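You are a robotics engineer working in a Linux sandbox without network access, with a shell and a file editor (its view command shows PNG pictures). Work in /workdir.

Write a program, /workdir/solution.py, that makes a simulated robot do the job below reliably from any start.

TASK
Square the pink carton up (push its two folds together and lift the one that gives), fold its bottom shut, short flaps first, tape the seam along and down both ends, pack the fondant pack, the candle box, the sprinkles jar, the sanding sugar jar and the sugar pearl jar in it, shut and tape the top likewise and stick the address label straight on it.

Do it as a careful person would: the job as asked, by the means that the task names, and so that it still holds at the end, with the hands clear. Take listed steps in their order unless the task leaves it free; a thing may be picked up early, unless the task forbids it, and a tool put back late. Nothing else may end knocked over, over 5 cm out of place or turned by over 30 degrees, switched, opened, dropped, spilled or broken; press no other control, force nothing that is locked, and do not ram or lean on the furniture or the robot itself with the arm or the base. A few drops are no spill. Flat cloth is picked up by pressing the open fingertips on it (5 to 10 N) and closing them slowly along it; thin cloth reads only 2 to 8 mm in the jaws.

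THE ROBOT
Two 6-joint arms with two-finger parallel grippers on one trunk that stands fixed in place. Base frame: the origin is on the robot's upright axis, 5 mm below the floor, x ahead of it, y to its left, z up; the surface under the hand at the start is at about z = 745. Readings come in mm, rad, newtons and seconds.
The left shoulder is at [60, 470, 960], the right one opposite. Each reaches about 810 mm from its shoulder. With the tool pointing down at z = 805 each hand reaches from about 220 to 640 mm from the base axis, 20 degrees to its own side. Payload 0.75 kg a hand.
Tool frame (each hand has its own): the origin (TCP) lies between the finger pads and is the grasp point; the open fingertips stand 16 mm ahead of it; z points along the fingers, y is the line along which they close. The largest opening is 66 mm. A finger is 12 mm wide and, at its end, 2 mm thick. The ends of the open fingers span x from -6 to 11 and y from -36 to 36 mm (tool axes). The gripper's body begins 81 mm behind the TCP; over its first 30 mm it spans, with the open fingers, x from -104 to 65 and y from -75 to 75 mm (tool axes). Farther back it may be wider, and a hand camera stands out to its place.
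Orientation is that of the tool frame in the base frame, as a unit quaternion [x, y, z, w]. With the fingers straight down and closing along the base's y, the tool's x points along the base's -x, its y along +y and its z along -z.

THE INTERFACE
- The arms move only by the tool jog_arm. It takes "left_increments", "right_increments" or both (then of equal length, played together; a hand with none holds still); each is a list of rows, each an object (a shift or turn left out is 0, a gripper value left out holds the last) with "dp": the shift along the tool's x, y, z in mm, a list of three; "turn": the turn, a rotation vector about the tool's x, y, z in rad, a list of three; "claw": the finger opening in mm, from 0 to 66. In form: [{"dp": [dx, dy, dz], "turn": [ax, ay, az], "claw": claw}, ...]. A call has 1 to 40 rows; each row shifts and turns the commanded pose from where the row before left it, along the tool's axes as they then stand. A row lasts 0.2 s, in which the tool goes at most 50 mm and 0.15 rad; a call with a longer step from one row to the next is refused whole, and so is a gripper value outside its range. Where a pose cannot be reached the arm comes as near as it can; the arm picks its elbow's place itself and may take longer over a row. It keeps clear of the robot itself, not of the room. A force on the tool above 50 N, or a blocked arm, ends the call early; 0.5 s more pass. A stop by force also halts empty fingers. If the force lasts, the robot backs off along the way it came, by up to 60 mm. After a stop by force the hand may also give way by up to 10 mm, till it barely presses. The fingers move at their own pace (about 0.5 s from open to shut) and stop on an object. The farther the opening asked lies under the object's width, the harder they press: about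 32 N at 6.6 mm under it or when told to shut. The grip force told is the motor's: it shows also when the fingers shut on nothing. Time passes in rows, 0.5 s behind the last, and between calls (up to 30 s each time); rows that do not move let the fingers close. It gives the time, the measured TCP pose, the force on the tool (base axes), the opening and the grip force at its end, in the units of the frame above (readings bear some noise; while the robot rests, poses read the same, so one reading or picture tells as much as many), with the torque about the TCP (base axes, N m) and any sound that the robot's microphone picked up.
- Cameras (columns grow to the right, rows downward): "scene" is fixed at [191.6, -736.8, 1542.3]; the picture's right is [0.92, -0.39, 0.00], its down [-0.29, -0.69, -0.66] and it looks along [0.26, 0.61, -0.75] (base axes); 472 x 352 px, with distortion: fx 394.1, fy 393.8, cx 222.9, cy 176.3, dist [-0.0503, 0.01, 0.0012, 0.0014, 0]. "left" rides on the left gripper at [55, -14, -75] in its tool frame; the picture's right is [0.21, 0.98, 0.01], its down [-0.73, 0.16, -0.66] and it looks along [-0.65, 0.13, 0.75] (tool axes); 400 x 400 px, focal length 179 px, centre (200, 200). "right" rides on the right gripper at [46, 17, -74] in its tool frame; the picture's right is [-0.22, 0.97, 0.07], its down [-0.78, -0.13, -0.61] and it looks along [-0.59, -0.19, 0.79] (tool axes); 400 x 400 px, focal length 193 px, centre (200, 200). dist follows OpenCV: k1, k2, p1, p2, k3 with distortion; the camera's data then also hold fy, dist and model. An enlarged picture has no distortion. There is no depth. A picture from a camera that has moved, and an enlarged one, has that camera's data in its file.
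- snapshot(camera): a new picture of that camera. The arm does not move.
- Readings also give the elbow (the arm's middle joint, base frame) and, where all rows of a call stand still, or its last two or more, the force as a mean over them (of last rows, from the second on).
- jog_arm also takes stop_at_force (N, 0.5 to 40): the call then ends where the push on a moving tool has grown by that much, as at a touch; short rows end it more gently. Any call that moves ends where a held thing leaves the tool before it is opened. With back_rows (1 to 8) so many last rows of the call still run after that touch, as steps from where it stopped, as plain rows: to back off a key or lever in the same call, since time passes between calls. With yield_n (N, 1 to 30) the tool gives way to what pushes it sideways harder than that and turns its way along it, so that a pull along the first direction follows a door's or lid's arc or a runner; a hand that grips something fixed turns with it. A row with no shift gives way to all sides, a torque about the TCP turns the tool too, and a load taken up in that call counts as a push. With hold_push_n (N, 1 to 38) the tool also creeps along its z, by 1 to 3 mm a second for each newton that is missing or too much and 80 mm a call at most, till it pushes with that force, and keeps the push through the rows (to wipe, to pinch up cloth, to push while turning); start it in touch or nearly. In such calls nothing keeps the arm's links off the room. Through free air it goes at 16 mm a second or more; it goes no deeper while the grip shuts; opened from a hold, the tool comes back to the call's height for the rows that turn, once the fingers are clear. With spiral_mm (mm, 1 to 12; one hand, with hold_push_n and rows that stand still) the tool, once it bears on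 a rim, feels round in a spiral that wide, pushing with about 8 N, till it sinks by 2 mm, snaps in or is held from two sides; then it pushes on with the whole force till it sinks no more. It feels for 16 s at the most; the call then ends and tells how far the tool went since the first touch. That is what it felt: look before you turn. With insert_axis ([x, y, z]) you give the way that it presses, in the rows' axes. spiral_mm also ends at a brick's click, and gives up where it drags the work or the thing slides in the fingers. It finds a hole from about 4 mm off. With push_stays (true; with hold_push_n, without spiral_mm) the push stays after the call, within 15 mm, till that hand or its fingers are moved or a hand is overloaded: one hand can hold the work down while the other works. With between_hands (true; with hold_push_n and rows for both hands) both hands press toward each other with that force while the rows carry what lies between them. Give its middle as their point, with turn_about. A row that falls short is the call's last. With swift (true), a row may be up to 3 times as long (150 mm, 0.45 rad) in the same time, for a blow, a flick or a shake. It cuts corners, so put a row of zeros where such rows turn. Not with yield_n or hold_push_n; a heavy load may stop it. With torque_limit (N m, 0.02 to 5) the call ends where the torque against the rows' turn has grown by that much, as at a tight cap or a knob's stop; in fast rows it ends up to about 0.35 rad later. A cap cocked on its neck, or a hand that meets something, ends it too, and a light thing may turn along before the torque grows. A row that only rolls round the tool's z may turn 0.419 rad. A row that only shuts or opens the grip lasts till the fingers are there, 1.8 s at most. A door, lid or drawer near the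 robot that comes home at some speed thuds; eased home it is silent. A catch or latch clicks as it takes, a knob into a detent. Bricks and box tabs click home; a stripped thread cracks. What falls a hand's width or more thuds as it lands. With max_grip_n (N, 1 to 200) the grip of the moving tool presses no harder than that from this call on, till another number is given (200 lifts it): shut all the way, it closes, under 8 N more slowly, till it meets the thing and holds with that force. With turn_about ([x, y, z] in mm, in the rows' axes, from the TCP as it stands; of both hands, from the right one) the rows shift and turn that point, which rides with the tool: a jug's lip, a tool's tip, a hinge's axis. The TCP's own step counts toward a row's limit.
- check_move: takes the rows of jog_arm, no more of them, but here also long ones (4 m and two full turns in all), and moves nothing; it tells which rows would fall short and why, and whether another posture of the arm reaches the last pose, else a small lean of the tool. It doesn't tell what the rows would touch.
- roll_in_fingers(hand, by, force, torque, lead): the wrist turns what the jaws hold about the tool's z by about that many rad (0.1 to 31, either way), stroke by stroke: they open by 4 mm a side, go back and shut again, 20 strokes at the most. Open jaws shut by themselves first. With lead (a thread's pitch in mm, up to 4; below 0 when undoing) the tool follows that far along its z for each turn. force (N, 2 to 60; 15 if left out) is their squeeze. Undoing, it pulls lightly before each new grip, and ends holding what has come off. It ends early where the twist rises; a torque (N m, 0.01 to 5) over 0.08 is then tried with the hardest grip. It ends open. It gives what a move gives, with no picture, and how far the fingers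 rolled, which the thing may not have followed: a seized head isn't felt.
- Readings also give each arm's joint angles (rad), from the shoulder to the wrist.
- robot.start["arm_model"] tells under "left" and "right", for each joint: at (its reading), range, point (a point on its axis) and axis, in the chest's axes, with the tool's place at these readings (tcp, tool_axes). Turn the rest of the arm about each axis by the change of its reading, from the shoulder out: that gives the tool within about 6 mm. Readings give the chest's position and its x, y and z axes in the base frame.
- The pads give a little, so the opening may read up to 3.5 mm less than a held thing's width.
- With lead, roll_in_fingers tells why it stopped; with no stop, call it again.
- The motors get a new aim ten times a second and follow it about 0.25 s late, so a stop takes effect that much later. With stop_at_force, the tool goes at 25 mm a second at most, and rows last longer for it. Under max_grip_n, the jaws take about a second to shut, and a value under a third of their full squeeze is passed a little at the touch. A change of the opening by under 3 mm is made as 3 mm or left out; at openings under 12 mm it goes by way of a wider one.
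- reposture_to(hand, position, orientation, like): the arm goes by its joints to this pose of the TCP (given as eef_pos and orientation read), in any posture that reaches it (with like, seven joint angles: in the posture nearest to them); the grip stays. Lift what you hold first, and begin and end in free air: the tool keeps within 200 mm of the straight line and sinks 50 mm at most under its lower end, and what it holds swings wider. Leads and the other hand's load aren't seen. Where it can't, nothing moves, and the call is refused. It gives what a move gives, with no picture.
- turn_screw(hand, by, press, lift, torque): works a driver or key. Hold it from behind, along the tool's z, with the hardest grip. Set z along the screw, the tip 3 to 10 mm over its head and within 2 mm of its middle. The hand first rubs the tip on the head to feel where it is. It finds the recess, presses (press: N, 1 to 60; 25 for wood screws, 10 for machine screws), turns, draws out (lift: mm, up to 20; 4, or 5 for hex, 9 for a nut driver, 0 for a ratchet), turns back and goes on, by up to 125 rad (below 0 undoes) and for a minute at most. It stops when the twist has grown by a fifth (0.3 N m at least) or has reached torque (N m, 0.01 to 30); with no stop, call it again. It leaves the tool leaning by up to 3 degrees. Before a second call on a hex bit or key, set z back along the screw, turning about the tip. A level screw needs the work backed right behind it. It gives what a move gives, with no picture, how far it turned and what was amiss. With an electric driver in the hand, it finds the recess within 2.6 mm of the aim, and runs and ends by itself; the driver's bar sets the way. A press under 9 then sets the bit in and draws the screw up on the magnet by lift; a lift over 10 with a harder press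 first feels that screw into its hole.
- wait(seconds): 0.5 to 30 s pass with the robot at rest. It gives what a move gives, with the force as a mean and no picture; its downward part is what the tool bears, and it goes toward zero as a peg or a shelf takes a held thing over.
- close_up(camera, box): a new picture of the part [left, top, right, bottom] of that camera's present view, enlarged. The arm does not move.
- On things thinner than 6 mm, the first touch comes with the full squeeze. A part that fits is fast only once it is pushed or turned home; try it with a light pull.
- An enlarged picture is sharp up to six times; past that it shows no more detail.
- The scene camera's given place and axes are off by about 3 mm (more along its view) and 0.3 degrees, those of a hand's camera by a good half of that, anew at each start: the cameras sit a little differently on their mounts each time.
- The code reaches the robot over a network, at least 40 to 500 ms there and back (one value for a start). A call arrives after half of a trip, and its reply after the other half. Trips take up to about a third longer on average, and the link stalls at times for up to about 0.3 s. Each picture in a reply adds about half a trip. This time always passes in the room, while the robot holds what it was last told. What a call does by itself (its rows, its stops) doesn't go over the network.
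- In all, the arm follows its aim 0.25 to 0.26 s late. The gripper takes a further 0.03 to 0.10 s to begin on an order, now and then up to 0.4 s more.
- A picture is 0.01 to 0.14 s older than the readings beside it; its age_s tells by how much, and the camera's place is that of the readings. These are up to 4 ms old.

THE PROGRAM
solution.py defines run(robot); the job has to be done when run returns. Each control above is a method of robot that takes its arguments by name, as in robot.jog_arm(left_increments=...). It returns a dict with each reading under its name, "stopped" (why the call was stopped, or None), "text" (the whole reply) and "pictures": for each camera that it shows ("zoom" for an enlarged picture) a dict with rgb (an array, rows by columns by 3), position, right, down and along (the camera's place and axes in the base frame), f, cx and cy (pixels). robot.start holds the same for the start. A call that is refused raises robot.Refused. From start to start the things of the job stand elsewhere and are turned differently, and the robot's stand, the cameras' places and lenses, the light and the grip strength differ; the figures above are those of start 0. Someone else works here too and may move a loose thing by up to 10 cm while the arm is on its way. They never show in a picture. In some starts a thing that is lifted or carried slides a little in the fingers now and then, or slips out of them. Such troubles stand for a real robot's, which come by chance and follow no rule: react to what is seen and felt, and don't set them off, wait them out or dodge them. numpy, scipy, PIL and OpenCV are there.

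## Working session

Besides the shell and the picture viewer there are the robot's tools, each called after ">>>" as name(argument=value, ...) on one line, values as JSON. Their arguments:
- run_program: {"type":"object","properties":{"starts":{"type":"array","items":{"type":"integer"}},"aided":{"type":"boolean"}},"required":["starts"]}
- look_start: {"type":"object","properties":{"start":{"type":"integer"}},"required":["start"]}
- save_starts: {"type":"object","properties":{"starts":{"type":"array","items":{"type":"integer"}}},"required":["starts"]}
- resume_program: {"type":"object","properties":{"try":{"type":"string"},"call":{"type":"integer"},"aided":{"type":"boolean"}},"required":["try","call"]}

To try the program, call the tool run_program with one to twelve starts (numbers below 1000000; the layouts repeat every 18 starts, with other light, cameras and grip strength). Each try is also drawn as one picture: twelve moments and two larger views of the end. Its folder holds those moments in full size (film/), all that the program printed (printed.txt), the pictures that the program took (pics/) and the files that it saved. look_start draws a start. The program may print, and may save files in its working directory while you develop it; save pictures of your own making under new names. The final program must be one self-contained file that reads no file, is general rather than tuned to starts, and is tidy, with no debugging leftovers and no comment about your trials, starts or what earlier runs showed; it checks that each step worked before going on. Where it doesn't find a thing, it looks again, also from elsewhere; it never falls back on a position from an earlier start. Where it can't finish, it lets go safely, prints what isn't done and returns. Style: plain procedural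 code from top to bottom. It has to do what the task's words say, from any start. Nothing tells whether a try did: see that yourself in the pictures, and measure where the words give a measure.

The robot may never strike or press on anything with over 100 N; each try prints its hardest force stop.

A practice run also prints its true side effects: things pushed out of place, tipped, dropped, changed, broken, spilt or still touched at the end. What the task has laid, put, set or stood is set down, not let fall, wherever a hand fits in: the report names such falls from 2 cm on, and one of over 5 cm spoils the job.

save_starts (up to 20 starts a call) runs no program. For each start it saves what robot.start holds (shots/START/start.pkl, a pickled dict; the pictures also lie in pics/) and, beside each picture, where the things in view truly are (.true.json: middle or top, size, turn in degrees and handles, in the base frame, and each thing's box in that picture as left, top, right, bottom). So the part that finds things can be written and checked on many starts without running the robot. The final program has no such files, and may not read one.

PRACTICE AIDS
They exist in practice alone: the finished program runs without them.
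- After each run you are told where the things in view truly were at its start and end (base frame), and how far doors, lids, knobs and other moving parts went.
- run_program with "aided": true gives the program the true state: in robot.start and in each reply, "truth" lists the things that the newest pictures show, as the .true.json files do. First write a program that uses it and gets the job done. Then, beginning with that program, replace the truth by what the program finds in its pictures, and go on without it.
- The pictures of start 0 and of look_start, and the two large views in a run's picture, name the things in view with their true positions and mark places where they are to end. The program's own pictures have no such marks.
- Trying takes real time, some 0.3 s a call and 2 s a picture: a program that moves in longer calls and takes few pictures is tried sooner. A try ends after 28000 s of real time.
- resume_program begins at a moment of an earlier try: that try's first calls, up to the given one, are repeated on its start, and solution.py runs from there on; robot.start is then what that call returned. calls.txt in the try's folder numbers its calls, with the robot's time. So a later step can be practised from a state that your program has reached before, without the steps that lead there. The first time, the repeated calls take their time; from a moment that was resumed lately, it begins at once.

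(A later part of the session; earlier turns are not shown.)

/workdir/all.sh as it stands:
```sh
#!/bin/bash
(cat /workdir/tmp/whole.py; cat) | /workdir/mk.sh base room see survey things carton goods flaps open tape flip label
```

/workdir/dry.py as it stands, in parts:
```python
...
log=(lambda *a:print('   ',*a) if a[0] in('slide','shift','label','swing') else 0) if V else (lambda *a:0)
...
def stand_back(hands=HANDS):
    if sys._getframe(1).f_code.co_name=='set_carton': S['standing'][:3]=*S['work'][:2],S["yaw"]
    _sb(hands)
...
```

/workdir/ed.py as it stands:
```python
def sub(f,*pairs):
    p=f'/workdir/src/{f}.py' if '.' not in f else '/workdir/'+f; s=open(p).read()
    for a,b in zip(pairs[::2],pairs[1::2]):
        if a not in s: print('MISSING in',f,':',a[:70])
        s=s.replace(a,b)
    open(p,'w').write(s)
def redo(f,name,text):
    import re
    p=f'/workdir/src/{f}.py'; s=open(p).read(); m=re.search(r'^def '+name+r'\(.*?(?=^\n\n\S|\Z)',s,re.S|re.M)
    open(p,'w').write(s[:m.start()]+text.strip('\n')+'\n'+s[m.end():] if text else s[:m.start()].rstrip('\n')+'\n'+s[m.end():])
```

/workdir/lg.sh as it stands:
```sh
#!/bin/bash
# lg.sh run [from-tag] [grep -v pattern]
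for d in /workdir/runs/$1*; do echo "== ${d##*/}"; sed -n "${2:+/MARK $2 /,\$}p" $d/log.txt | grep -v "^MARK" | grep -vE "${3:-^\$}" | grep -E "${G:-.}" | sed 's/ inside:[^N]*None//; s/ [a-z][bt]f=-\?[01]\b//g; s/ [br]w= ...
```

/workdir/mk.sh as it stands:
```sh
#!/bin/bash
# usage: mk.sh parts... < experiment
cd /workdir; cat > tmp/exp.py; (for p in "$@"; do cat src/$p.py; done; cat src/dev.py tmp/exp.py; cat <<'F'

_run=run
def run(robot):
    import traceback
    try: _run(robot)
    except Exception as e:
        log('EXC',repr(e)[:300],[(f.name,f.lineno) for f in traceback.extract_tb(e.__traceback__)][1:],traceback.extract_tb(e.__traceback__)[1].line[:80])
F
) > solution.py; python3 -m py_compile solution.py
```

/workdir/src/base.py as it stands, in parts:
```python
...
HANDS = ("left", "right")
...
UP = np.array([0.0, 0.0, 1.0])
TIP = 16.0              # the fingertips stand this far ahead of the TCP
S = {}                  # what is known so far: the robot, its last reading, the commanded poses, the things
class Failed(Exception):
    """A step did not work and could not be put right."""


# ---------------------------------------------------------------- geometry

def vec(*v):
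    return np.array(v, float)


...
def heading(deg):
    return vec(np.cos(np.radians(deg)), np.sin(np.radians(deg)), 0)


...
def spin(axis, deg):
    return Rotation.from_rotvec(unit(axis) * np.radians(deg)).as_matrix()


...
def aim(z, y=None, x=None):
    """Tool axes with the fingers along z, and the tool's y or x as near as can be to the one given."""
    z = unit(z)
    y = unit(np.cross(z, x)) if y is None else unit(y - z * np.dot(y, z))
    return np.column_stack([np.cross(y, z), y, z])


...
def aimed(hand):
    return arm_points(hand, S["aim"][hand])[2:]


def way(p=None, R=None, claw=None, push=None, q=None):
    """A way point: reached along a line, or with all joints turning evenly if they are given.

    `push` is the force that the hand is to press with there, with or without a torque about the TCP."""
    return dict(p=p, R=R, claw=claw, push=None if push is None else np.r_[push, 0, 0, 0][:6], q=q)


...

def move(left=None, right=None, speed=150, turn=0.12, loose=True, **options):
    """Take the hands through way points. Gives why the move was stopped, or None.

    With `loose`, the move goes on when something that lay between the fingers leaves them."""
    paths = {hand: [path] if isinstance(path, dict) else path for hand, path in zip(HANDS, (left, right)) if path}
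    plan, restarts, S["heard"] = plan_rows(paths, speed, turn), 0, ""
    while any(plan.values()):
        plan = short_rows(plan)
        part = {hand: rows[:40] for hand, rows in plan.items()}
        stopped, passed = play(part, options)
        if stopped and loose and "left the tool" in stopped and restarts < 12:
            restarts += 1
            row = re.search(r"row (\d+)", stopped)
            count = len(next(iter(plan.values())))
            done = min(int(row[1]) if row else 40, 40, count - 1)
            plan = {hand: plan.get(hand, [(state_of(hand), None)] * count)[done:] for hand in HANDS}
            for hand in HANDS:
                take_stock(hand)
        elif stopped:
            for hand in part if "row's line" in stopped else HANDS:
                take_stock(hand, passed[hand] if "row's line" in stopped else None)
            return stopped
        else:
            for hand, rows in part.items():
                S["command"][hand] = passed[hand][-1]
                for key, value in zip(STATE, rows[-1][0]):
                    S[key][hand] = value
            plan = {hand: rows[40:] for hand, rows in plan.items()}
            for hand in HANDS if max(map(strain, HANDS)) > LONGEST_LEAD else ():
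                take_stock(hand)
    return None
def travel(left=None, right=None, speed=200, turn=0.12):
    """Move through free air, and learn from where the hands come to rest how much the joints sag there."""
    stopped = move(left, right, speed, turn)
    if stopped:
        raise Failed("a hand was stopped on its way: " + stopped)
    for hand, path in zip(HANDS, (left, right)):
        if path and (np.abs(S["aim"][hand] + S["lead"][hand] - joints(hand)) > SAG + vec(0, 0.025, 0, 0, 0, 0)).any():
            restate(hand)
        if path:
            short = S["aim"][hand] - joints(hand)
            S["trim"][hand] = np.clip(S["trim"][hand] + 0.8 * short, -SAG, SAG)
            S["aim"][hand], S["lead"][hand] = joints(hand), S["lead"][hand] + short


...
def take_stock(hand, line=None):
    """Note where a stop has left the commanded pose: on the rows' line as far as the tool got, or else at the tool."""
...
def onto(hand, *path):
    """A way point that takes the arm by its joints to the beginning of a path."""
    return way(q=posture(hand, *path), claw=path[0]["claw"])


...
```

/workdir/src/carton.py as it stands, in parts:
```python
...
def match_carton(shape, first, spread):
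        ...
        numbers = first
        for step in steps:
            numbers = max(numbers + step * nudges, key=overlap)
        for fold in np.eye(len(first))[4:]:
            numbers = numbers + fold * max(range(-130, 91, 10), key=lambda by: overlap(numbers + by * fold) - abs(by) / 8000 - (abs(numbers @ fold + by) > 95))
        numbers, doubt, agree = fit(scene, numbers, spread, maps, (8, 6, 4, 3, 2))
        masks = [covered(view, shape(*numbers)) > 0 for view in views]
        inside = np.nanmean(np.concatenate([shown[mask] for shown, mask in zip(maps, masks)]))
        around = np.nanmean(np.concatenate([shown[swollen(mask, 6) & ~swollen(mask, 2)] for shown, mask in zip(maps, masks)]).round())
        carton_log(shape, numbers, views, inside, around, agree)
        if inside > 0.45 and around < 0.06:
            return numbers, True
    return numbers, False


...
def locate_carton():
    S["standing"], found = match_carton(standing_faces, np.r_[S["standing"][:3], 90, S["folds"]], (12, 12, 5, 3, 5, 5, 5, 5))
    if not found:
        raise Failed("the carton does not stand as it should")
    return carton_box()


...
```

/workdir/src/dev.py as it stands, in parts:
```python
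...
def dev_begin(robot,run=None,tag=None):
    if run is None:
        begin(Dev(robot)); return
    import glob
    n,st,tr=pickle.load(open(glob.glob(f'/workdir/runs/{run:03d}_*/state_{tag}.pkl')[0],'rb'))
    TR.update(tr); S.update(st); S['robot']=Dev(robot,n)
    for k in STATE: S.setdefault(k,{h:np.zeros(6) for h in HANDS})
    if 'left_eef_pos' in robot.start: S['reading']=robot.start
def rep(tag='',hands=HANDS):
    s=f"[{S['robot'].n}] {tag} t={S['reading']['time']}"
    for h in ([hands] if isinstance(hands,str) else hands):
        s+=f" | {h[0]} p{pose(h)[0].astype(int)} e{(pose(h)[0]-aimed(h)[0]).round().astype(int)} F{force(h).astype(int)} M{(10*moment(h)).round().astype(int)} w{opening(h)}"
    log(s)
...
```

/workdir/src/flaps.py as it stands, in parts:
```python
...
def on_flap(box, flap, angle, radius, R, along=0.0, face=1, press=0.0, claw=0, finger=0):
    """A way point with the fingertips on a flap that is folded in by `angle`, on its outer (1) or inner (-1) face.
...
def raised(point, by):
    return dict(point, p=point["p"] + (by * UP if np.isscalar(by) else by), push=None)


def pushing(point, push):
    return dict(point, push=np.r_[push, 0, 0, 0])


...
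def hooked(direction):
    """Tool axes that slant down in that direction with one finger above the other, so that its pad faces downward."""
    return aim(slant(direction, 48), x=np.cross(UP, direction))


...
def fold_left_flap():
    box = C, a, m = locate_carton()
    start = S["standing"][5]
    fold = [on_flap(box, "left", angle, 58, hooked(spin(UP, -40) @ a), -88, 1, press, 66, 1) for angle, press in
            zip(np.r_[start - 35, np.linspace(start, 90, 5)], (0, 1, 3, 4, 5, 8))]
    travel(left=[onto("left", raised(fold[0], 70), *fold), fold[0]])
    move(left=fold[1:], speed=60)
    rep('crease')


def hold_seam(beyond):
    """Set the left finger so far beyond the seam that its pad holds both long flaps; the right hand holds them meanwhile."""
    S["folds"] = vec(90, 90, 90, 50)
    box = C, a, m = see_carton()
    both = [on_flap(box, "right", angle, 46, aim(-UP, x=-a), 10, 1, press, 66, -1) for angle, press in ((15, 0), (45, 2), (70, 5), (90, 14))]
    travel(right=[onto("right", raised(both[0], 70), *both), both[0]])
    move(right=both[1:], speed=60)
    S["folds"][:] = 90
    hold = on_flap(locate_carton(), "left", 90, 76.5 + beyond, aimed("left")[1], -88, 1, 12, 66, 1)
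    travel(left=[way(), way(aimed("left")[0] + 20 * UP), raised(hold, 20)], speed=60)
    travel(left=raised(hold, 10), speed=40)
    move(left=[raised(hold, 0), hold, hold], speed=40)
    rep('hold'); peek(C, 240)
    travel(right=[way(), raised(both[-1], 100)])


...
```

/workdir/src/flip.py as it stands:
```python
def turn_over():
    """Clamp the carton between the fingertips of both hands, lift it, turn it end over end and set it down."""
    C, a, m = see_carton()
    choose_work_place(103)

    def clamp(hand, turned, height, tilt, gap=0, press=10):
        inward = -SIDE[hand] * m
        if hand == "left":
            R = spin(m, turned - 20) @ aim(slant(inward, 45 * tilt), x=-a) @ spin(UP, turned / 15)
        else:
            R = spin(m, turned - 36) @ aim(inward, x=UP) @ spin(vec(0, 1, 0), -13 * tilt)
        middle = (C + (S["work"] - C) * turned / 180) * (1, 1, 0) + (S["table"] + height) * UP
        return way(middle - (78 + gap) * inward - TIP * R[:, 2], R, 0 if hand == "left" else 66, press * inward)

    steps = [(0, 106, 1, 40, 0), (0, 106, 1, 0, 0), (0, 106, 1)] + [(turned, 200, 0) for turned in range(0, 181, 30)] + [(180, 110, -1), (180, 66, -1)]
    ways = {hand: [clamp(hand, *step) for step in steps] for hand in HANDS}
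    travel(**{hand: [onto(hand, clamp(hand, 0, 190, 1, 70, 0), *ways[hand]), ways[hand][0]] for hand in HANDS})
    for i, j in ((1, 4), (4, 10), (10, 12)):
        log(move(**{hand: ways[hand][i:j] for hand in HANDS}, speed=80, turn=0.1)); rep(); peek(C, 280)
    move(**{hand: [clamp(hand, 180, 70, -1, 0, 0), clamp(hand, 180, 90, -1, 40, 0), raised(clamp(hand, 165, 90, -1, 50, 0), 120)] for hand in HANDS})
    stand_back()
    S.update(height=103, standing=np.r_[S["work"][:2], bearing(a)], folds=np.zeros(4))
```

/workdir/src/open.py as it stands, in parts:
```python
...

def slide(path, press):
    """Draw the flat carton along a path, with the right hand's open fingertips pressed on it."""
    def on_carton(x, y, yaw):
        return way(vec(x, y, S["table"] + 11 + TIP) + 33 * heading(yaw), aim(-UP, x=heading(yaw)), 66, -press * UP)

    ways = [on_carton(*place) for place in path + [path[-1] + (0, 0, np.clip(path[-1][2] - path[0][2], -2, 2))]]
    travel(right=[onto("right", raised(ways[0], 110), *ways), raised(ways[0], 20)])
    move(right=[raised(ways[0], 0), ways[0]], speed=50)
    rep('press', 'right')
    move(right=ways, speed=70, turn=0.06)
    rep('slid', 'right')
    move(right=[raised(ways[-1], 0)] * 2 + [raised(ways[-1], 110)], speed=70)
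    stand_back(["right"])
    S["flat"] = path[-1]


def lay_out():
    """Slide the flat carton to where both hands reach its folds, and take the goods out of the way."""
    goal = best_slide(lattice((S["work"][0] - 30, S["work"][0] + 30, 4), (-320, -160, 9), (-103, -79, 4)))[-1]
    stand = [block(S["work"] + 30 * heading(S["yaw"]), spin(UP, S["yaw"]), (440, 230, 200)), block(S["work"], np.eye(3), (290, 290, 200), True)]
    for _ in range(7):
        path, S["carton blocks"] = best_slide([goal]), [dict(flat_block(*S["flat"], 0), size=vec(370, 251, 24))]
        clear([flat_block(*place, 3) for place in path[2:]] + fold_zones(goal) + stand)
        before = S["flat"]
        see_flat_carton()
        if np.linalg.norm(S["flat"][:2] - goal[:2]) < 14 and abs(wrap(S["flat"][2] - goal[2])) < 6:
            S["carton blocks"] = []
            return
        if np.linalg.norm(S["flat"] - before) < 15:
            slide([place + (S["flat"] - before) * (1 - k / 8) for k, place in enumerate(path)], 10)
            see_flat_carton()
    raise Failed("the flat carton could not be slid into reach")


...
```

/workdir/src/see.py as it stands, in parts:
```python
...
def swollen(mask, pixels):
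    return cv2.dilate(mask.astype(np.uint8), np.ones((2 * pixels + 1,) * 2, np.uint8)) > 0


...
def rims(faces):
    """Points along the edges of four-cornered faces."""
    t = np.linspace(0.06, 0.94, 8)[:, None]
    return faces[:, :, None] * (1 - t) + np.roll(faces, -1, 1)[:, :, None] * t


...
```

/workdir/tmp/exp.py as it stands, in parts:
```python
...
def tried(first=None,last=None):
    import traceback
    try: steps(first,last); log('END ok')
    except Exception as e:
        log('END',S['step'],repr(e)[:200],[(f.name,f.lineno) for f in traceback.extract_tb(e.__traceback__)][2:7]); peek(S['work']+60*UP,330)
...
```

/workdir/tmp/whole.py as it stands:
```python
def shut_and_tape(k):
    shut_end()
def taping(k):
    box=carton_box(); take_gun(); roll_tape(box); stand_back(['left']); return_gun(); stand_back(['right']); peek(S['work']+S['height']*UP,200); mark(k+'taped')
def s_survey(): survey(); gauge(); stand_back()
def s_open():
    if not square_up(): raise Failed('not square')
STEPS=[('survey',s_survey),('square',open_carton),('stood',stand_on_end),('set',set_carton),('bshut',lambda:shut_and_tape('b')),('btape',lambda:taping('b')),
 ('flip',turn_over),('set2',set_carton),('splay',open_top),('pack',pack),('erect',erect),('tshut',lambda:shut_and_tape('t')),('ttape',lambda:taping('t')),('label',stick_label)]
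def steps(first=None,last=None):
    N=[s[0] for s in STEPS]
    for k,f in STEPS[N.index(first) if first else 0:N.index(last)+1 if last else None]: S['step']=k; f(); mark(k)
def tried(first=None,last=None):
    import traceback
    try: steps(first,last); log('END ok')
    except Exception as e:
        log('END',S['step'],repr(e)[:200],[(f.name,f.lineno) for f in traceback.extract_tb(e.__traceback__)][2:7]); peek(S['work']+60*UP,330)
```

```bash
cd /workdir && python3 - <<'E'
from ed import *
sub('carton','''        around = np.nanmean(np.concatenate([shown[swollen(mask, 6) & ~swollen(mask, 2)] for shown, mask in zip(maps, masks)]).round())
''','''        slack = [2 + int(2 * view["f"] / np.linalg.norm(rims(shape(*numbers)) - view["eye"], axis=-1).min()) for view in views]
        around = np.nanmean(np.concatenate([shown[swollen(mask, k + 4) & ~swollen(mask, k)] for shown, mask, k in zip(maps, masks, slack)]).round())
''')
sub('flaps','''hooked(spin(UP, -40) @ a), -88, 1, press, 66, 1) for angle, press in''','''hooked(spin(UP, -40) @ a), -80, 1, press) for angle, press in''',
'''    hold = on_flap(locate_carton(), "left", 90, 76.5 + beyond, aimed("left")[1], -88, 1, 12, 66, 1)
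    travel(left=[way(), way(aimed("left")[0] + 20 * UP), raised(hold, 20)], speed=60)
''','''    box = C, a, m = locate_carton()
    hold = on_flap(box, "left", 90, 76.5 + beyond, hooked(spin(UP, -40) @ a), -88, 1, 12, 66, 1)
    travel(left=[way(), way(aimed("left")[0] + 35 * UP - 5 * a), raised(hold, 60 * UP - 14 * a), raised(hold, 20 * UP - 10 * a)], speed=80)
''')
redo('open','slide','''
def slide(path, press):
    """Draw the flat carton along a path, with the right hand's open fingertips pressed on it."""
    def on_carton(x, y, yaw):
        return way(vec(x, y, S["table"] + 11 + TIP) + 33 * heading(yaw), aim(-UP, x=heading(yaw)), 66, -press * UP)

    ways = [on_carton(*place) for place in path + [path[-1] + (0, 0, np.clip(path[-1][2] - path[0][2], -2, 2))]]
    drags = [0.45 * step / (np.linalg.norm(step) + 0.5) for step in np.gradient([point["p"] for point in ways], axis=0)]
    travel(right=[onto("right", raised(ways[0], 110), *ways), raised(ways[0], 20)])
    move(right=[raised(ways[0], 0), ways[0]], speed=50)
    rep('press', 'right')
    move(right=[pushing(point, press * (drag - UP)) for point, drag in zip(ways, drags[:1] + drags)], speed=70, turn=0.06)
    rep('slid', 'right')
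    move(right=[raised(ways[-1], 0)] * 2 + [raised(ways[-1], 110)], speed=70)
    stand_back(["right"])
    S["flat"] = path[-1]
''')
sub('open','enumerate(path)], 10)','enumerate(path)], 12)')
sub('base','''    """Take the hands through way points. Gives why the move was stopped, or None.

    With `loose`, the move goes on when something that lay between the fingers leaves them."""''','''    """Take the hands through way points. The move goes on when something that lay between the fingers leaves them."""''',
'turn=0.12, loose=True, **options','turn=0.12, **options','if stopped and loose and "left','if stopped and "left',
'''            return stopped
''','''            raise Stopped("a hand was " + stopped)
''','''                take_stock(hand)
    return None
''','''                take_stock(hand)
''','''    stopped = move(left, right, speed, turn)
    if stopped:
        raise Failed("a hand was stopped on its way: " + stopped)
''','''    move(left, right, speed, turn)
''','''    """A step did not work and could not be put right."""
''','''    """A step did not work and could not be put right."""


class Stopped(Failed):
    """The robot ended a move early."""
''')
sub('flip','''log(move(**{hand: ways[hand][i:j] for hand in HANDS}, speed=80, turn=0.1));''','''move(**{hand: ways[hand][i:j] for hand in HANDS}, speed=80, turn=0.1);''')
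E
grep -h "stopped\|out of reach" runs/11[0-4]*/log.txt runs/10*/log.txt | sed 's/\[[0-9]*\]//; s/row [0-9]*//' | cut -c1-120 | sort | uniq -c | sort -rn | head
./all.sh <<'E'
def run(robot):
    dev_begin(robot); tried()
E
python3 -W ignore dry.py 2 | tail -5
```

```text
      3    stopped in  (left hand): the force on the tool passed its limit at 50 N (the readings are from after the stop); the c
      2    stopped in  (right hand): the arm was blocked; the commanded pose is now the measured one
HIT flip:turn_over r handle | 2 -12
HIT tshut:fold_right_flap l platform | 2 -5
HIT ttape:roll r platform | 2 -4
HIT ttape:roll_tape r platform | 2 0
```

>>> run_program(starts=[0,1,2,3,4,5], aided=true)

```text
start 0: the program ran to its end; ended at 1236 s after 641 calls; force stops 0; side effects: none; picture: runs/116_start0/film.png
truly, at the start (base frame, mm): fondant pack middle [335.0, 125.0, 762.0], turned 91.0 degrees; pink carton inside top [444.0, -167.0, 823.0], turned -100.0 degrees; candle box middle [331.0, 8.0, 757.0], turned -79.0 degrees; sprinkles jar middle [350.0, 213.0, 781.0], turned 161.0 degrees; sanding sugar jar middle [493.0, 210.0, 781.0], turned -149.0 degrees; sugar pearl jar middle [492.0, -29.0, 781.0], turned 38.0 degrees; address label middle [577.0, 89.0, 820.0], turned -91.0 degrees; pink carton front bottom flap middle [401.0, -159.0, 747.0], turned to 0.0 degrees (shut 90.0, open 0.0); pink carton left bottom flap middle [411.0, -125.0, 753.0], turned to 0.0 degrees (shut 90.0, open 0.0); pink carton back bottom flap middle [374.0, -307.0, 756.0], turned to 0.0 degrees (shut 90.0, open 0.0); pink carton right bottom flap middle [372.0, -342.0, 749.0], turned to -0.0 degrees (shut 90.0, open 0.0); pink carton left wall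 middle [494.0, -140.0, 753.0], turned to 2.0 degrees (shut 90.0, open 0.0); pink carton back wall middle [462.0, -322.0, 756.0], turned to 178.0 degrees (shut 90.0, open 0.0); label feeder middle [603.0, 88.0, 782.0], turned -91.0 degrees; pink carton right wall middle [456.0, -357.0, 749.0], turned to 2.0 degrees (shut 90.0, open 0.0); pink carton left top flap middle [578.0, -155.0, 753.0], turned to 0.0 degrees (shut 90.0, open 0.0)
truly, at the end (base frame, mm): pink carton middle [402.0, -232.0, 797.0], turned 165.0 degrees; address label middle [431.0, -148.0, 850.0], turned -104.0 degrees; pink carton front top flap middle [412.0, -195.0, 848.0], turned to 90.2 degrees (shut 90.0, open 0.0); pink carton right top flap middle [349.0, -137.0, 844.0], turned to 90.0 degrees (shut 90.0, open 0.0); pink carton back top flap middle [428.0, -120.0, 848.0], turned to 90.3 degrees (shut 90.0, open 0.0); pink carton back wall middle [438.0, -83.0, 797.0], turned to 91.5 degrees (shut 90.0, open 0.0); pink carton right wall middle [312.0, -128.0, 797.0], turned to 88.5 degrees (shut 90.0, open 0.0); pink carton left top flap middle [491.0, -177.0, 844.0], turned to 90.0 degrees (shut 90.0, open 0.0); label feeder middle [603.0, 88.0, 782.0], turned -91.0 degrees; pink carton left wall middle [528.0, -186.0, 797.0], turned to 88.5 degrees (shut 90.0, open 0.0); blue tape gun middle [492.0, -582.0, 774.0], turned 36.0 degrees
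truly, parts that move: pink carton front bottom flap turns from 90 (shut) to 0 (open) degrees: 0 at the start, -1.4 to 90.4 on the way, 90 at the end; pink carton left bottom flap turns from 90 (shut) to 0 (open) degrees: 0 at the start, -0.4 to 104.7 on the way, 89.7 at the end; pink carton back bottom flap turns from 90 (shut) to 0 (open) degrees: 0 at the start, -4.1 to 90.3 on the way, 90 at the end; pink carton right bottom flap turns from 90 (shut) to 0 (open) degrees: -0 at the start, -0 to 154.5 on the way, 89.7 at the end; pink carton left wall turns from 90 (shut) to 0 (open) degrees: 2 at the start, 2 to 135 on the way, 88.5 at the end; pink carton back wall turns from 90 (shut) to 0 (open) degrees: 178 at the start, 45 to 178 on the way, 91.5 at the end; pink carton right wall turns from 90 (shut) to 0 (open) degrees: 2 at the start, 2 to 135 on the way, 88.5 at the end; pink carton left top flap turns from 90 (shut) to 0 (open) degrees: 0 at the start, -90.1 to 105 on the way, 90 at the end

start 1: the program ran to its end; ended at 900 s after 501 calls; force stops 0; side effects: none; picture: runs/116_start1/film.png
truly, at the start (base frame, mm): pink carton middle [431.0, -185.0, 736.0], turned -88.0 degrees; fondant pack middle [353.0, 140.0, 750.0], turned -71.0 degrees; pink carton inside top [387.0, -186.0, 812.0], turned -88.0 degrees; candle box middle [511.0, 8.0, 747.0], turned 154.0 degrees; sprinkles jar middle [305.0, -38.0, 768.0], turned 50.0 degrees; sanding sugar jar middle [304.0, 281.0, 768.0], turned -28.0 degrees; sugar pearl jar middle [390.0, 57.0, 768.0], turned 79.0 degrees; address label middle [454.0, 171.0, 809.0], turned -67.0 degrees; label feeder middle [478.0, 181.0, 771.0], turned -67.0 degrees; pink carton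 left bottom flap middle [345.0, -153.0, 742.0], turned to 0.0 degrees (shut 90.0, open 0.0); pink carton front bottom flap middle [343.0, -188.0, 736.0], turned to 0.0 degrees (shut 90.0, open 0.0); pink carton left wall middle [430.0, -150.0, 742.0], turned to 2.0 degrees (shut 90.0, open 0.0); pink carton back bottom flap middle [348.0, -338.0, 745.0], turned to 0.0 degrees (shut 90.0, open 0.0); pink carton left top flap middle [515.0, -146.0, 742.0], turned to 0.0 degrees (shut 90.0, open 0.0); pink carton back wall middle [437.0, -335.0, 745.0], turned to 178.0 degrees (shut 90.0, open 0.0); pink carton front top flap middle [520.0, -181.0, 736.0], turned to 0.0 degrees (shut 90.0, open 0.0)
truly, at the end (base frame, mm): pink carton middle [386.0, -263.0, 786.0], turned 156.0 degrees; fondant pack middle [412.0, -198.0, 754.0], turned 67.0 degrees; candle box middle [413.0, -204.0, 783.0], turned 67.0 degrees; sprinkles jar middle [460.0, -248.0, 775.0], turned 30.0 degrees; sanding sugar jar middle [486.0, -184.0, 775.0], turned -96.0 degrees; sugar pearl jar middle [360.0, -166.0, 775.0], turned 86.0 degrees; address label middle [454.0, 171.0, 809.0], turned -67.0 degrees; pink carton front top flap middle [374.0, -290.0, 861.0], turned to -50.6 degrees (shut 90.0, open 0.0); pink carton right top flap middle [286.0, -136.0, 858.0], turned to -48.7 degrees (shut 90.0, open 0.0); pink carton back top flap middle [457.0, -91.0, 857.0], turned to -58.4 degrees (shut 90.0, open 0.0); pink carton right wall middle [313.0, -146.0, 786.0], turned to 87.6 degrees (shut 90.0, open 0.0); pink carton left top flap middle [543.0, -248.0, 859.0], turned to -46.4 degrees (shut 90.0, open 0.0); label feeder middle [478.0, 181.0, 771.0], turned -67.0 degrees; pink carton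 back wall middle [443.0, -121.0, 786.0], turned to 92.4 degrees (shut 90.0, open 0.0); pink carton right bottom flap middle [348.0, -160.0, 739.0], turned to 89.8 degrees (shut 90.0, open 0.0); pink carton front bottom flap middle [402.0, -228.0, 736.0], turned to 90.1 degrees (shut 90.0, open 0.0)
truly, parts that move: pink carton left bottom flap turns from 90 (shut) to 0 (open) degrees: 0 at the start, -0.8 to 104.2 on the way, 89.8 at the end; pink carton front bottom flap turns from 90 (shut) to 0 (open) degrees: 0 at the start, -1.4 to 90.3 on the way, 90.1 at the end; pink carton left wall turns from 90 (shut) to 0 (open) degrees: 2 at the start, 2 to 135 on the way, 87.6 at the end; pink carton back bottom flap turns from 90 (shut) to 0 (open) degrees: 0 at the start, 0 to 90.3 on the way, 90.1 at the end; pink carton left top flap turns from 90 (shut) to 0 (open) degrees: 0 at the start, -92.2 to 0.1 on the way, -46.4 at the end; pink carton back wall turns from 90 (shut) to 0 (open) degrees: 178 at the start, 45 to 178 on the way, 92.4 at the end; pink carton front top flap turns from 90 (shut) to 0 (open) degrees: 0 at the start, -100.4 to 1.4 on the way, -50.6 at the end; pink carton right bottom flap turns from 90 (shut) to 0 (open) degrees: -0 at the start, -0 to 158.4 on the way, 89.8 at the end

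start 2: the program ran to its end; ended at 126 s after 74 calls; force stops 1, the hardest at 56 N; side effects: order carton back is still touched; picture: runs/116_start2/film.png
truly, at the start (base frame, mm): pink carton middle [354.0, -135.0, 741.0], turned -96.0 degrees; fondant pack middle [385.0, 251.0, 756.0], turned -107.0 degrees; pink carton inside top [309.0, -130.0, 818.0], turned -96.0 degrees; candle box middle [335.0, 92.0, 752.0], turned -175.0 degrees; sprinkles jar middle [454.0, 344.0, 773.0], turned 17.0 degrees; sanding sugar jar middle [473.0, 228.0, 773.0], turned 97.0 degrees; sugar pearl jar middle [448.0, 120.0, 773.0], turned -7.0 degrees; address label middle [573.0, 160.0, 815.0], turned -107.0 degrees; pink carton left wall middle [357.0, -100.0, 748.0], turned to 2.0 degrees (shut 90.0, open 0.0); pink carton left bottom flap middle [272.0, -91.0, 748.0], turned to 0.0 degrees (shut 90.0, open 0.0); label feeder middle [598.0, 152.0, 777.0], turned -107.0 degrees; pink carton left top flap middle [442.0, -108.0, 748.0], turned to 0.0 degrees (shut 90.0, open 0.0); pink carton front bottom flap middle [265.0, -126.0, 741.0], turned to 0.0 degrees (shut 90.0, open 0.0); pink carton front top flap middle [442.0, -143.0, 741.0], turned to 0.0 degrees (shut 90.0, open 0.0); pink carton back wall middle [339.0, -284.0, 751.0], turned to 178.0 degrees (shut 90.0, open 0.0); pink carton back bottom flap middle [250.0, -275.0, 751.0], turned to 0.0 degrees (shut 90.0, open 0.0)
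truly, at the end (base frame, mm): pink carton middle [354.0, -135.0, 741.0], turned -96.0 degrees; fondant pack middle [385.0, 251.0, 756.0], turned -107.0 degrees; pink carton inside top [309.0, -130.0, 818.0], turned -96.0 degrees; candle box middle [323.0, 343.0, 752.0], turned 151.0 degrees; sprinkles jar middle [454.0, 344.0, 773.0], turned 17.0 degrees; sanding sugar jar middle [473.0, 228.0, 773.0], turned 97.0 degrees; sugar pearl jar middle [301.0, 241.0, 773.0], turned -6.0 degrees; address label middle [573.0, 160.0, 815.0], turned -107.0 degrees; pink carton back wall middle [339.0, -284.0, 751.0], turned to 178.0 degrees (shut 90.0, open 0.0); pink carton back top flap middle [427.0, -293.0, 751.0], turned to 0.0 degrees (shut 90.0, open 0.0); pink carton back bottom flap middle [250.0, -275.0, 751.0], turned to 0.0 degrees (shut 90.0, open 0.0); pink carton front top flap middle [442.0, -143.0, 742.0], turned to 0.1 degrees (shut 90.0, open 0.0); pink carton left wall middle [357.0, -100.0, 748.0], turned to 2.0 degrees (shut 90.0, open 0.0); pink carton front bottom flap middle [265.0, -126.0, 741.0], turned to 0.0 degrees (shut 90.0, open 0.0); pink carton left top flap middle [442.0, -108.0, 748.0], turned to 0.0 degrees (shut 90.0, open 0.0); pink carton left bottom flap middle [273.0, -91.0, 748.0], turned to 0.0 degrees (shut 90.0, open 0.0)
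truly, parts that move: pink carton left wall turns from 90 (shut) to 0 (open) degrees: 2 at the start, 2 to 2 on the way, 2 at the end; pink carton left bottom flap turns from 90 (shut) to 0 (open) degrees: 0 at the start, 0 to 0 on the way, 0 at the end; pink carton left top flap turns from 90 (shut) to 0 (open) degrees: 0 at the start, 0 to 0 on the way, 0 at the end; pink carton front bottom flap turns from 90 (shut) to 0 (open) degrees: 0 at the start, 0 to 0 on the way, 0 at the end; pink carton front top flap turns from 90 (shut) to 0 (open) degrees: 0 at the start, 0 to 0.1 on the way, 0.1 at the end; pink carton back wall turns from 90 (shut) to 0 (open) degrees: 178 at the start, 178 to 178 on the way, 178 at the end; pink carton back bottom flap turns from 90 (shut) to 0 (open) degrees: 0 at the start, 0 to 0 on the way, 0 at the end; pink carton back top flap turns from 90 (shut) to 0 (open) degrees: 0 at the start, 0 to 0 on the way, 0 at the end

start 3: the program ran to its end; ended at 724 s after 421 calls; force stops 0; side effects: none; picture: runs/116_start3/film.png
truly, at the start (base frame, mm): pink carton middle [387.0, -174.0, 737.0], turned -60.0 degrees; fondant pack middle [299.0, 43.0, 752.0], turned 70.0 degrees; pink carton inside top [348.0, -196.0, 814.0], turned -60.0 degrees; candle box middle [336.0, 198.0, 748.0], turned -94.0 degrees; sprinkles jar middle [394.0, 181.0, 772.0], turned 176.0 degrees; sanding sugar jar middle [403.0, 18.0, 772.0], turned 20.0 degrees; sugar pearl jar middle [532.0, -29.0, 772.0], turned 3.0 degrees; address label middle [538.0, 110.0, 811.0], turned -71.0 degrees; pink carton left bottom flap middle [296.0, -186.0, 744.0], turned to 0.0 degrees (shut 90.0, open 0.0); pink carton left wall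 middle [369.0, -143.0, 744.0], turned to 2.0 degrees (shut 90.0, open 0.0); pink carton front bottom flap middle [310.0, -218.0, 737.0], turned to 0.0 degrees (shut 90.0, open 0.0); label feeder middle [562.0, 119.0, 773.0], turned -71.0 degrees; pink carton left top flap middle [443.0, -101.0, 744.0], turned to 0.0 degrees (shut 90.0, open 0.0); pink carton front top flap middle [464.0, -129.0, 737.0], turned to 0.0 degrees (shut 90.0, open 0.0); pink carton back bottom flap middle [385.0, -348.0, 747.0], turned to 0.0 degrees (shut 90.0, open 0.0); pink carton back wall middle [462.0, -304.0, 747.0], turned to 178.0 degrees (shut 90.0, open 0.0)
truly, at the end (base frame, mm): pink carton middle [399.0, -235.0, 788.0], turned 167.0 degrees; fondant pack middle [416.0, -161.0, 755.0], turned -104.0 degrees; candle box middle [336.0, 198.0, 748.0], turned -94.0 degrees; sprinkles jar middle [394.0, 181.0, 772.0], turned 176.0 degrees; sanding sugar jar middle [254.0, 194.0, 772.0], turned 51.0 degrees; sugar pearl jar middle [532.0, -29.0, 772.0], turned 3.0 degrees; address label middle [538.0, 110.0, 811.0], turned -71.0 degrees; pink carton front top flap middle [392.0, -264.0, 863.0], turned to -51.5 degrees (shut 90.0, open 0.0); pink carton right top flap middle [276.0, -129.0, 860.0], turned to -49.1 degrees (shut 90.0, open 0.0); pink carton right wall middle [304.0, -134.0, 788.0], turned to 87.5 degrees (shut 90.0, open 0.0); pink carton front bottom flap middle [408.0, -198.0, 738.0], turned to 90.2 degrees (shut 90.0, open 0.0); label feeder middle [562.0, 119.0, 773.0], turned -71.0 degrees; pink carton right bottom flap middle [342.0, -141.0, 741.0], turned to 89.9 degrees (shut 90.0, open 0.0); pink carton left top flap middle [548.0, -189.0, 862.0],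 turned to -44.3 degrees (shut 90.0, open 0.0); pink carton back top flap middle [434.0, -53.0, 860.0], turned to -55.4 degrees (shut 90.0, open 0.0); blue tape gun middle [489.0, -583.0, 765.0], turned 54.0 degrees
truly, parts that move: pink carton left bottom flap turns from 90 (shut) to 0 (open) degrees: 0 at the start, -1 to 104.5 on the way, 89.9 at the end; pink carton left wall turns from 90 (shut) to 0 (open) degrees: 2 at the start, 2 to 135 on the way, 87.5 at the end; pink carton front bottom flap turns from 90 (shut) to 0 (open) degrees: 0 at the start, -5.5 to 90.4 on the way, 90.2 at the end; pink carton left top flap turns from 90 (shut) to 0 (open) degrees: 0 at the start, -89.6 to 0 on the way, -44.3 at the end; pink carton front top flap turns from 90 (shut) to 0 (open) degrees: 0 at the start, -101.4 to 1.9 on the way, -51.5 at the end; pink carton back bottom flap turns from 90 (shut) to 0 (open) degrees: 0 at the start, -2.5 to 90.3 on the way, 90.2 at the end; pink carton back wall turns from 90 (shut) to 0 (open) degrees: 178 at the start, 45 to 178 on the way, 92.5 at the end; pink carton right bottom flap turns from 90 (shut) to 0 (open) degrees: -0 at the start, -0 to 155.5 on the way, 89.9 at the end

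start 4: the program ran to its end; ended at 1327 s after 635 calls; force stops 0; side effects: none; picture: runs/116_start4/film.png
truly, at the start (base frame, mm): pink carton middle [414.0, -182.0, 746.0], turned -79.0 degrees; fondant pack middle [299.0, 8.0, 760.0], turned -133.0 degrees; pink carton inside top [370.0, -191.0, 822.0], turned -79.0 degrees; candle box middle [408.0, 293.0, 756.0], turned 60.0 degrees; sprinkles jar middle [382.0, 165.0, 778.0], turned 32.0 degrees; sanding sugar jar middle [376.0, 80.0, 778.0], turned 94.0 degrees; sugar pearl jar middle [280.0, 188.0, 778.0], turned -14.0 degrees; address label middle [525.0, 90.0, 819.0], turned -105.0 degrees; pink carton left wall middle [407.0, -148.0, 752.0], turned to 2.0 degrees (shut 90.0, open 0.0); label feeder middle [551.0, 83.0, 781.0], turned -105.0 degrees; pink carton front bottom flap middle [327.0, -199.0, 746.0], turned to 0.0 degrees (shut 90.0, open 0.0); pink carton left bottom flap middle [324.0, -164.0, 752.0], turned to 0.0 degrees (shut 90.0, open 0.0); pink carton back wall middle [443.0, -329.0, 755.0], turned to 178.0 degrees (shut 90.0, open 0.0); pink carton left top flap middle [490.0, -131.0, 752.0], turned to 0.0 degrees (shut 90.0, open 0.0); pink carton front top flap middle [501.0, -165.0, 746.0], turned to 0.0 degrees (shut 90.0, open 0.0); pink carton back bottom flap middle [356.0, -346.0, 755.0], turned to 0.0 degrees (shut 90.0, open 0.0)
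truly, at the end (base frame, mm): pink carton middle [396.0, -231.0, 796.0], turned 172.0 degrees; address label middle [420.0, -122.0, 849.0], turned -97.0 degrees; pink carton front top flap middle [402.0, -193.0, 847.0], turned to 90.2 degrees (shut 90.0, open 0.0); pink carton right top flap middle [336.0, -145.0, 843.0], turned to 90.0 degrees (shut 90.0, open 0.0); pink carton back top flap middle [417.0, -117.0, 847.0], turned to 90.3 degrees (shut 90.0, open 0.0); pink carton back wall middle [422.0, -79.0, 796.0], turned to 88.5 degrees (shut 90.0, open 0.0); label feeder middle [550.0, 83.0, 781.0], turned -106.0 degrees; pink carton right wall middle [299.0, -139.0, 796.0], turned to 91.5 degrees (shut 90.0, open 0.0); pink carton left top flap middle [482.0, -164.0, 843.0], turned to 90.0 degrees (shut 90.0, open 0.0); blue tape gun middle [498.0, -491.0, 773.0], turned 28.0 degrees; pink carton left wall middle [520.0, -171.0, 796.0], turned to 91.5 degrees (shut 90.0, open 0.0)
truly, parts that move: pink carton left wall turns from 90 (shut) to 0 (open) degrees: 2 at the start, 2 to 135 on the way, 91.5 at the end; pink carton front bottom flap turns from 90 (shut) to 0 (open) degrees: 0 at the start, -1.5 to 90.4 on the way, 90 at the end; pink carton left bottom flap turns from 90 (shut) to 0 (open) degrees: 0 at the start, -0.3 to 104.1 on the way, 89.7 at the end; pink carton back wall turns from 90 (shut) to 0 (open) degrees: 178 at the start, 45 to 178 on the way, 88.5 at the end; pink carton left top flap turns from 90 (shut) to 0 (open) degrees: 0 at the start, -92.7 to 108.1 on the way, 90 at the end; pink carton front top flap turns from 90 (shut) to 0 (open) degrees: 0 at the start, -102.1 to 90.3 on the way, 90.2 at the end; pink carton back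 bottom flap turns from 90 (shut) to 0 (open) degrees: 0 at the start, -5.2 to 90.4 on the way, 90 at the end; pink carton back top flap turns from 90 (shut) to 0 (open) degrees: 0 at the start, -110.8 to 90.3 on the way, 90.3 at the end

start 5: the program ran to its end; ended at 1130 s after 591 calls; force stops 0; side effects: order pearls on the floor; order pearls was dropped, not set down; picture: runs/116_start5/film.png
truly, at the start (base frame, mm): fondant pack middle [351.0, 80.0, 756.0], turned 67.0 degrees; pink carton inside top [488.0, -233.0, 820.0], turned -129.0 degrees; candle box middle [327.0, -70.0, 753.0], turned -95.0 degrees; sprinkles jar middle [473.0, -67.0, 778.0], turned -144.0 degrees; sanding sugar jar middle [361.0, 177.0, 778.0], turned -167.0 degrees; sugar pearl jar middle [435.0, 39.0, 778.0], turned 125.0 degrees; address label middle [580.0, -49.0, 817.0], turned -101.0 degrees; pink carton back wall middle [428.0, -378.0, 752.0], turned to 178.0 degrees (shut 90.0, open 0.0); pink carton right wall middle [406.0, -405.0, 746.0], turned to 2.0 degrees (shut 90.0, open 0.0); pink carton back bottom flap middle [359.0, -322.0, 752.0], turned to 0.0 degrees (shut 90.0, open 0.0); pink carton back top flap middle [498.0, -434.0, 752.0], turned to 0.0 degrees (shut 90.0, open 0.0); pink carton right bottom flap middle [340.0, -352.0, 746.0], turned to -0.0 degrees (shut 90.0, open 0.0); pink carton right top flap middle [472.0, -458.0, 746.0], turned to -0.0 degrees (shut 90.0, open 0.0); pink carton front bottom flap middle [454.0, -205.0, 743.0], turned to 0.0 degrees (shut 90.0, open 0.0); pink carton left wall middle [545.0, -234.0, 750.0], turned to 2.0 degrees (shut 90.0, open 0.0); pink carton front top flap middle [592.0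, -317.0, 743.0], turned to 0.0 degrees (shut 90.0, open 0.0)
truly, at the end (base frame, mm): pink carton middle [405.0, -239.0, 794.0], turned 165.0 degrees; fondant pack middle [424.0, -168.0, 760.0], turned 75.0 degrees; candle box middle [422.0, -170.0, 786.0], turned -104.0 degrees; sprinkles jar middle [475.0, -214.0, 786.0], turned -128.0 degrees; sanding sugar jar middle [492.0, -144.0, 786.0], turned -46.0 degrees; address label middle [580.0, -49.0, 817.0], turned -101.0 degrees; pink carton front top flap middle [397.0, -269.0, 868.0], turned to -52.7 degrees (shut 90.0, open 0.0); pink carton right top flap middle [287.0, -128.0, 864.0], turned to -52.8 degrees (shut 90.0, open 0.0); pink carton right wall middle [316.0, -135.0, 794.0], turned to 89.0 degrees (shut 90.0, open 0.0); pink carton front bottom flap middle [415.0, -203.0, 743.0], turned to 90.2 degrees (shut 90.0, open 0.0); pink carton left top flap middle [559.0, -201.0, 867.0], turned to -47.2 degrees (shut 90.0, open 0.0); pink carton right bottom flap middle [353.0, -145.0, 747.0], turned to 89.9 degrees (shut 90.0, open 0.0); pink carton back top flap middle [452.0, -59.0, 865.0], turned to -57.5 degrees (shut 90.0, open 0.0); pink carton left wall middle [532.0, -194.0, 794.0], turned to 89.0 degrees (shut 90.0, open 0.0); pink carton back wall middle [443.0, -91.0, 794.0], turned to 91.0 degrees (shut 90.0, open 0.0); pink carton left bottom flap middle [495.0, -185.0, 747.0], turned to 89.8 degrees (shut 90.0, open 0.0)
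truly, parts that move: pink carton back wall turns from 90 (shut) to 0 (open) degrees: 178 at the start, 45 to 178 on the way, 91 at the end; pink carton right wall turns from 90 (shut) to 0 (open) degrees: 2 at the start, 2 to 135 on the way, 89 at the end; pink carton back bottom flap turns from 90 (shut) to 0 (open) degrees: 0 at the start, -2.3 to 90.3 on the way, 90.2 at the end; pink carton back top flap turns from 90 (shut) to 0 (open) degrees: 0 at the start, -109.7 to 2.5 on the way, -57.5 at the end; pink carton right bottom flap turns from 90 (shut) to 0 (open) degrees: -0 at the start, -0 to 155.7 on the way, 89.9 at the end; pink carton right top flap turns from 90 (shut) to 0 (open) degrees: -0 at the start, -100.9 to 1 on the way, -52.8 at the end; pink carton front bottom flap turns from 90 (shut) to 0 (open) degrees: 0 at the start, -1.5 to 90.3 on the way, 90.2 at the end; pink carton left wall turns from 90 (shut) to 0 (open) degrees: 2 at the start, 2 to 135 on the way, 89 at the end
```

```bash
cd /workdir; G="END|EXC|stopped|thud|snap" W=260 ./lg.sh 116
```

```text
== 116_start0
 [220] heard: snap
 [611] heard: snap
END ok
survey=37 square=115 stood=121 set=141 far=154 fork=158 right=162 out=164 bshut=189 pre=198 anchor=212 cut=222 btaped=227 btape=227 flip=240 set2=244 splay=291 fondant=344 candle=416 red=450 blue=485 white=519 pack=520 erect=527 far=538 fork=543 right=547 out=551 tshut=576 pre=588 anchor=603 cut=613 ttaped=618 ttape=618 label=641 
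== 116_start1
 [212] heard: snap
END erect Failed('the left arm does not reach [469 -65 874]') [('erect', 1192), ('onto', 356), ('posture', 351), ('course', 346), ('leg', 197)]
survey=38 square=107 stood=113 set=131 far=144 fork=148 right=152 out=154 bshut=180 pre=190 anchor=204 cut=214 btaped=219 btape=219 flip=232 set2=243 splay=292 fondant=346 candle=381 red=426 blue=461 white=495 pack=496 
== 116_start2
 [72] stopped in row 4 (right hand): the force on the tool passed its limit at 56 N (the readings are from after the stop); the commanded pose is now the measured one
END square Stopped('a hand was stopped in row 4 (right hand): the force on the tool passed its limit at 56 N (the readings are from after the stop); the commanded pose is now the measured one') [('open_carton', 1463), ('lay_out', 1404), ('slide', 1384), ('move
survey=38 
== 116_start3
 [227] heard: snap
END pack Failed('the candle box could not be packed') [('pack', 1085)]
survey=37 square=116 stood=122 set=148 far=161 fork=165 right=169 out=171 bshut=196 pre=205 anchor=219 cut=229 btaped=234 btape=234 flip=247 set2=258 splay=305 fondant=339 
== 116_start4
 [204] heard: snap, rip, rip
 [225] heard: snap
 [603] heard: snap, rip
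 [605] heard: snap
END ok
survey=38 square=119 stood=125 set=136 far=149 fork=153 right=157 out=159 bshut=184 pre=193 anchor=209 cut=227 btaped=232 btape=232 flip=246 set2=250 splay=304 fondant=338 candle=397 red=432 blue=466 white=501 pack=502 erect=509 far=520 fork=525 right=529 out=533 tshut=558 pre=571 anchor=591 cut=607 ttaped=612 ttape=612 label=635 
== 116_start5
 [225] heard: snap
 [522] heard: thud, thud, thud, thud | stopped in row 3 (right hand): the held thing left the tool; the commanded pose is now the measured one
END pack Failed('the white jar could not be packed') [('pack', 1085)]
survey=37 square=120 stood=126 set=144 far=157 fork=161 right=165 out=167 bshut=192 pre=201 anchor=217 cut=227 btaped=233 btape=233 flip=246 set2=250 splay=304 fondant=339 candle=383 red=437 blue=471 
```

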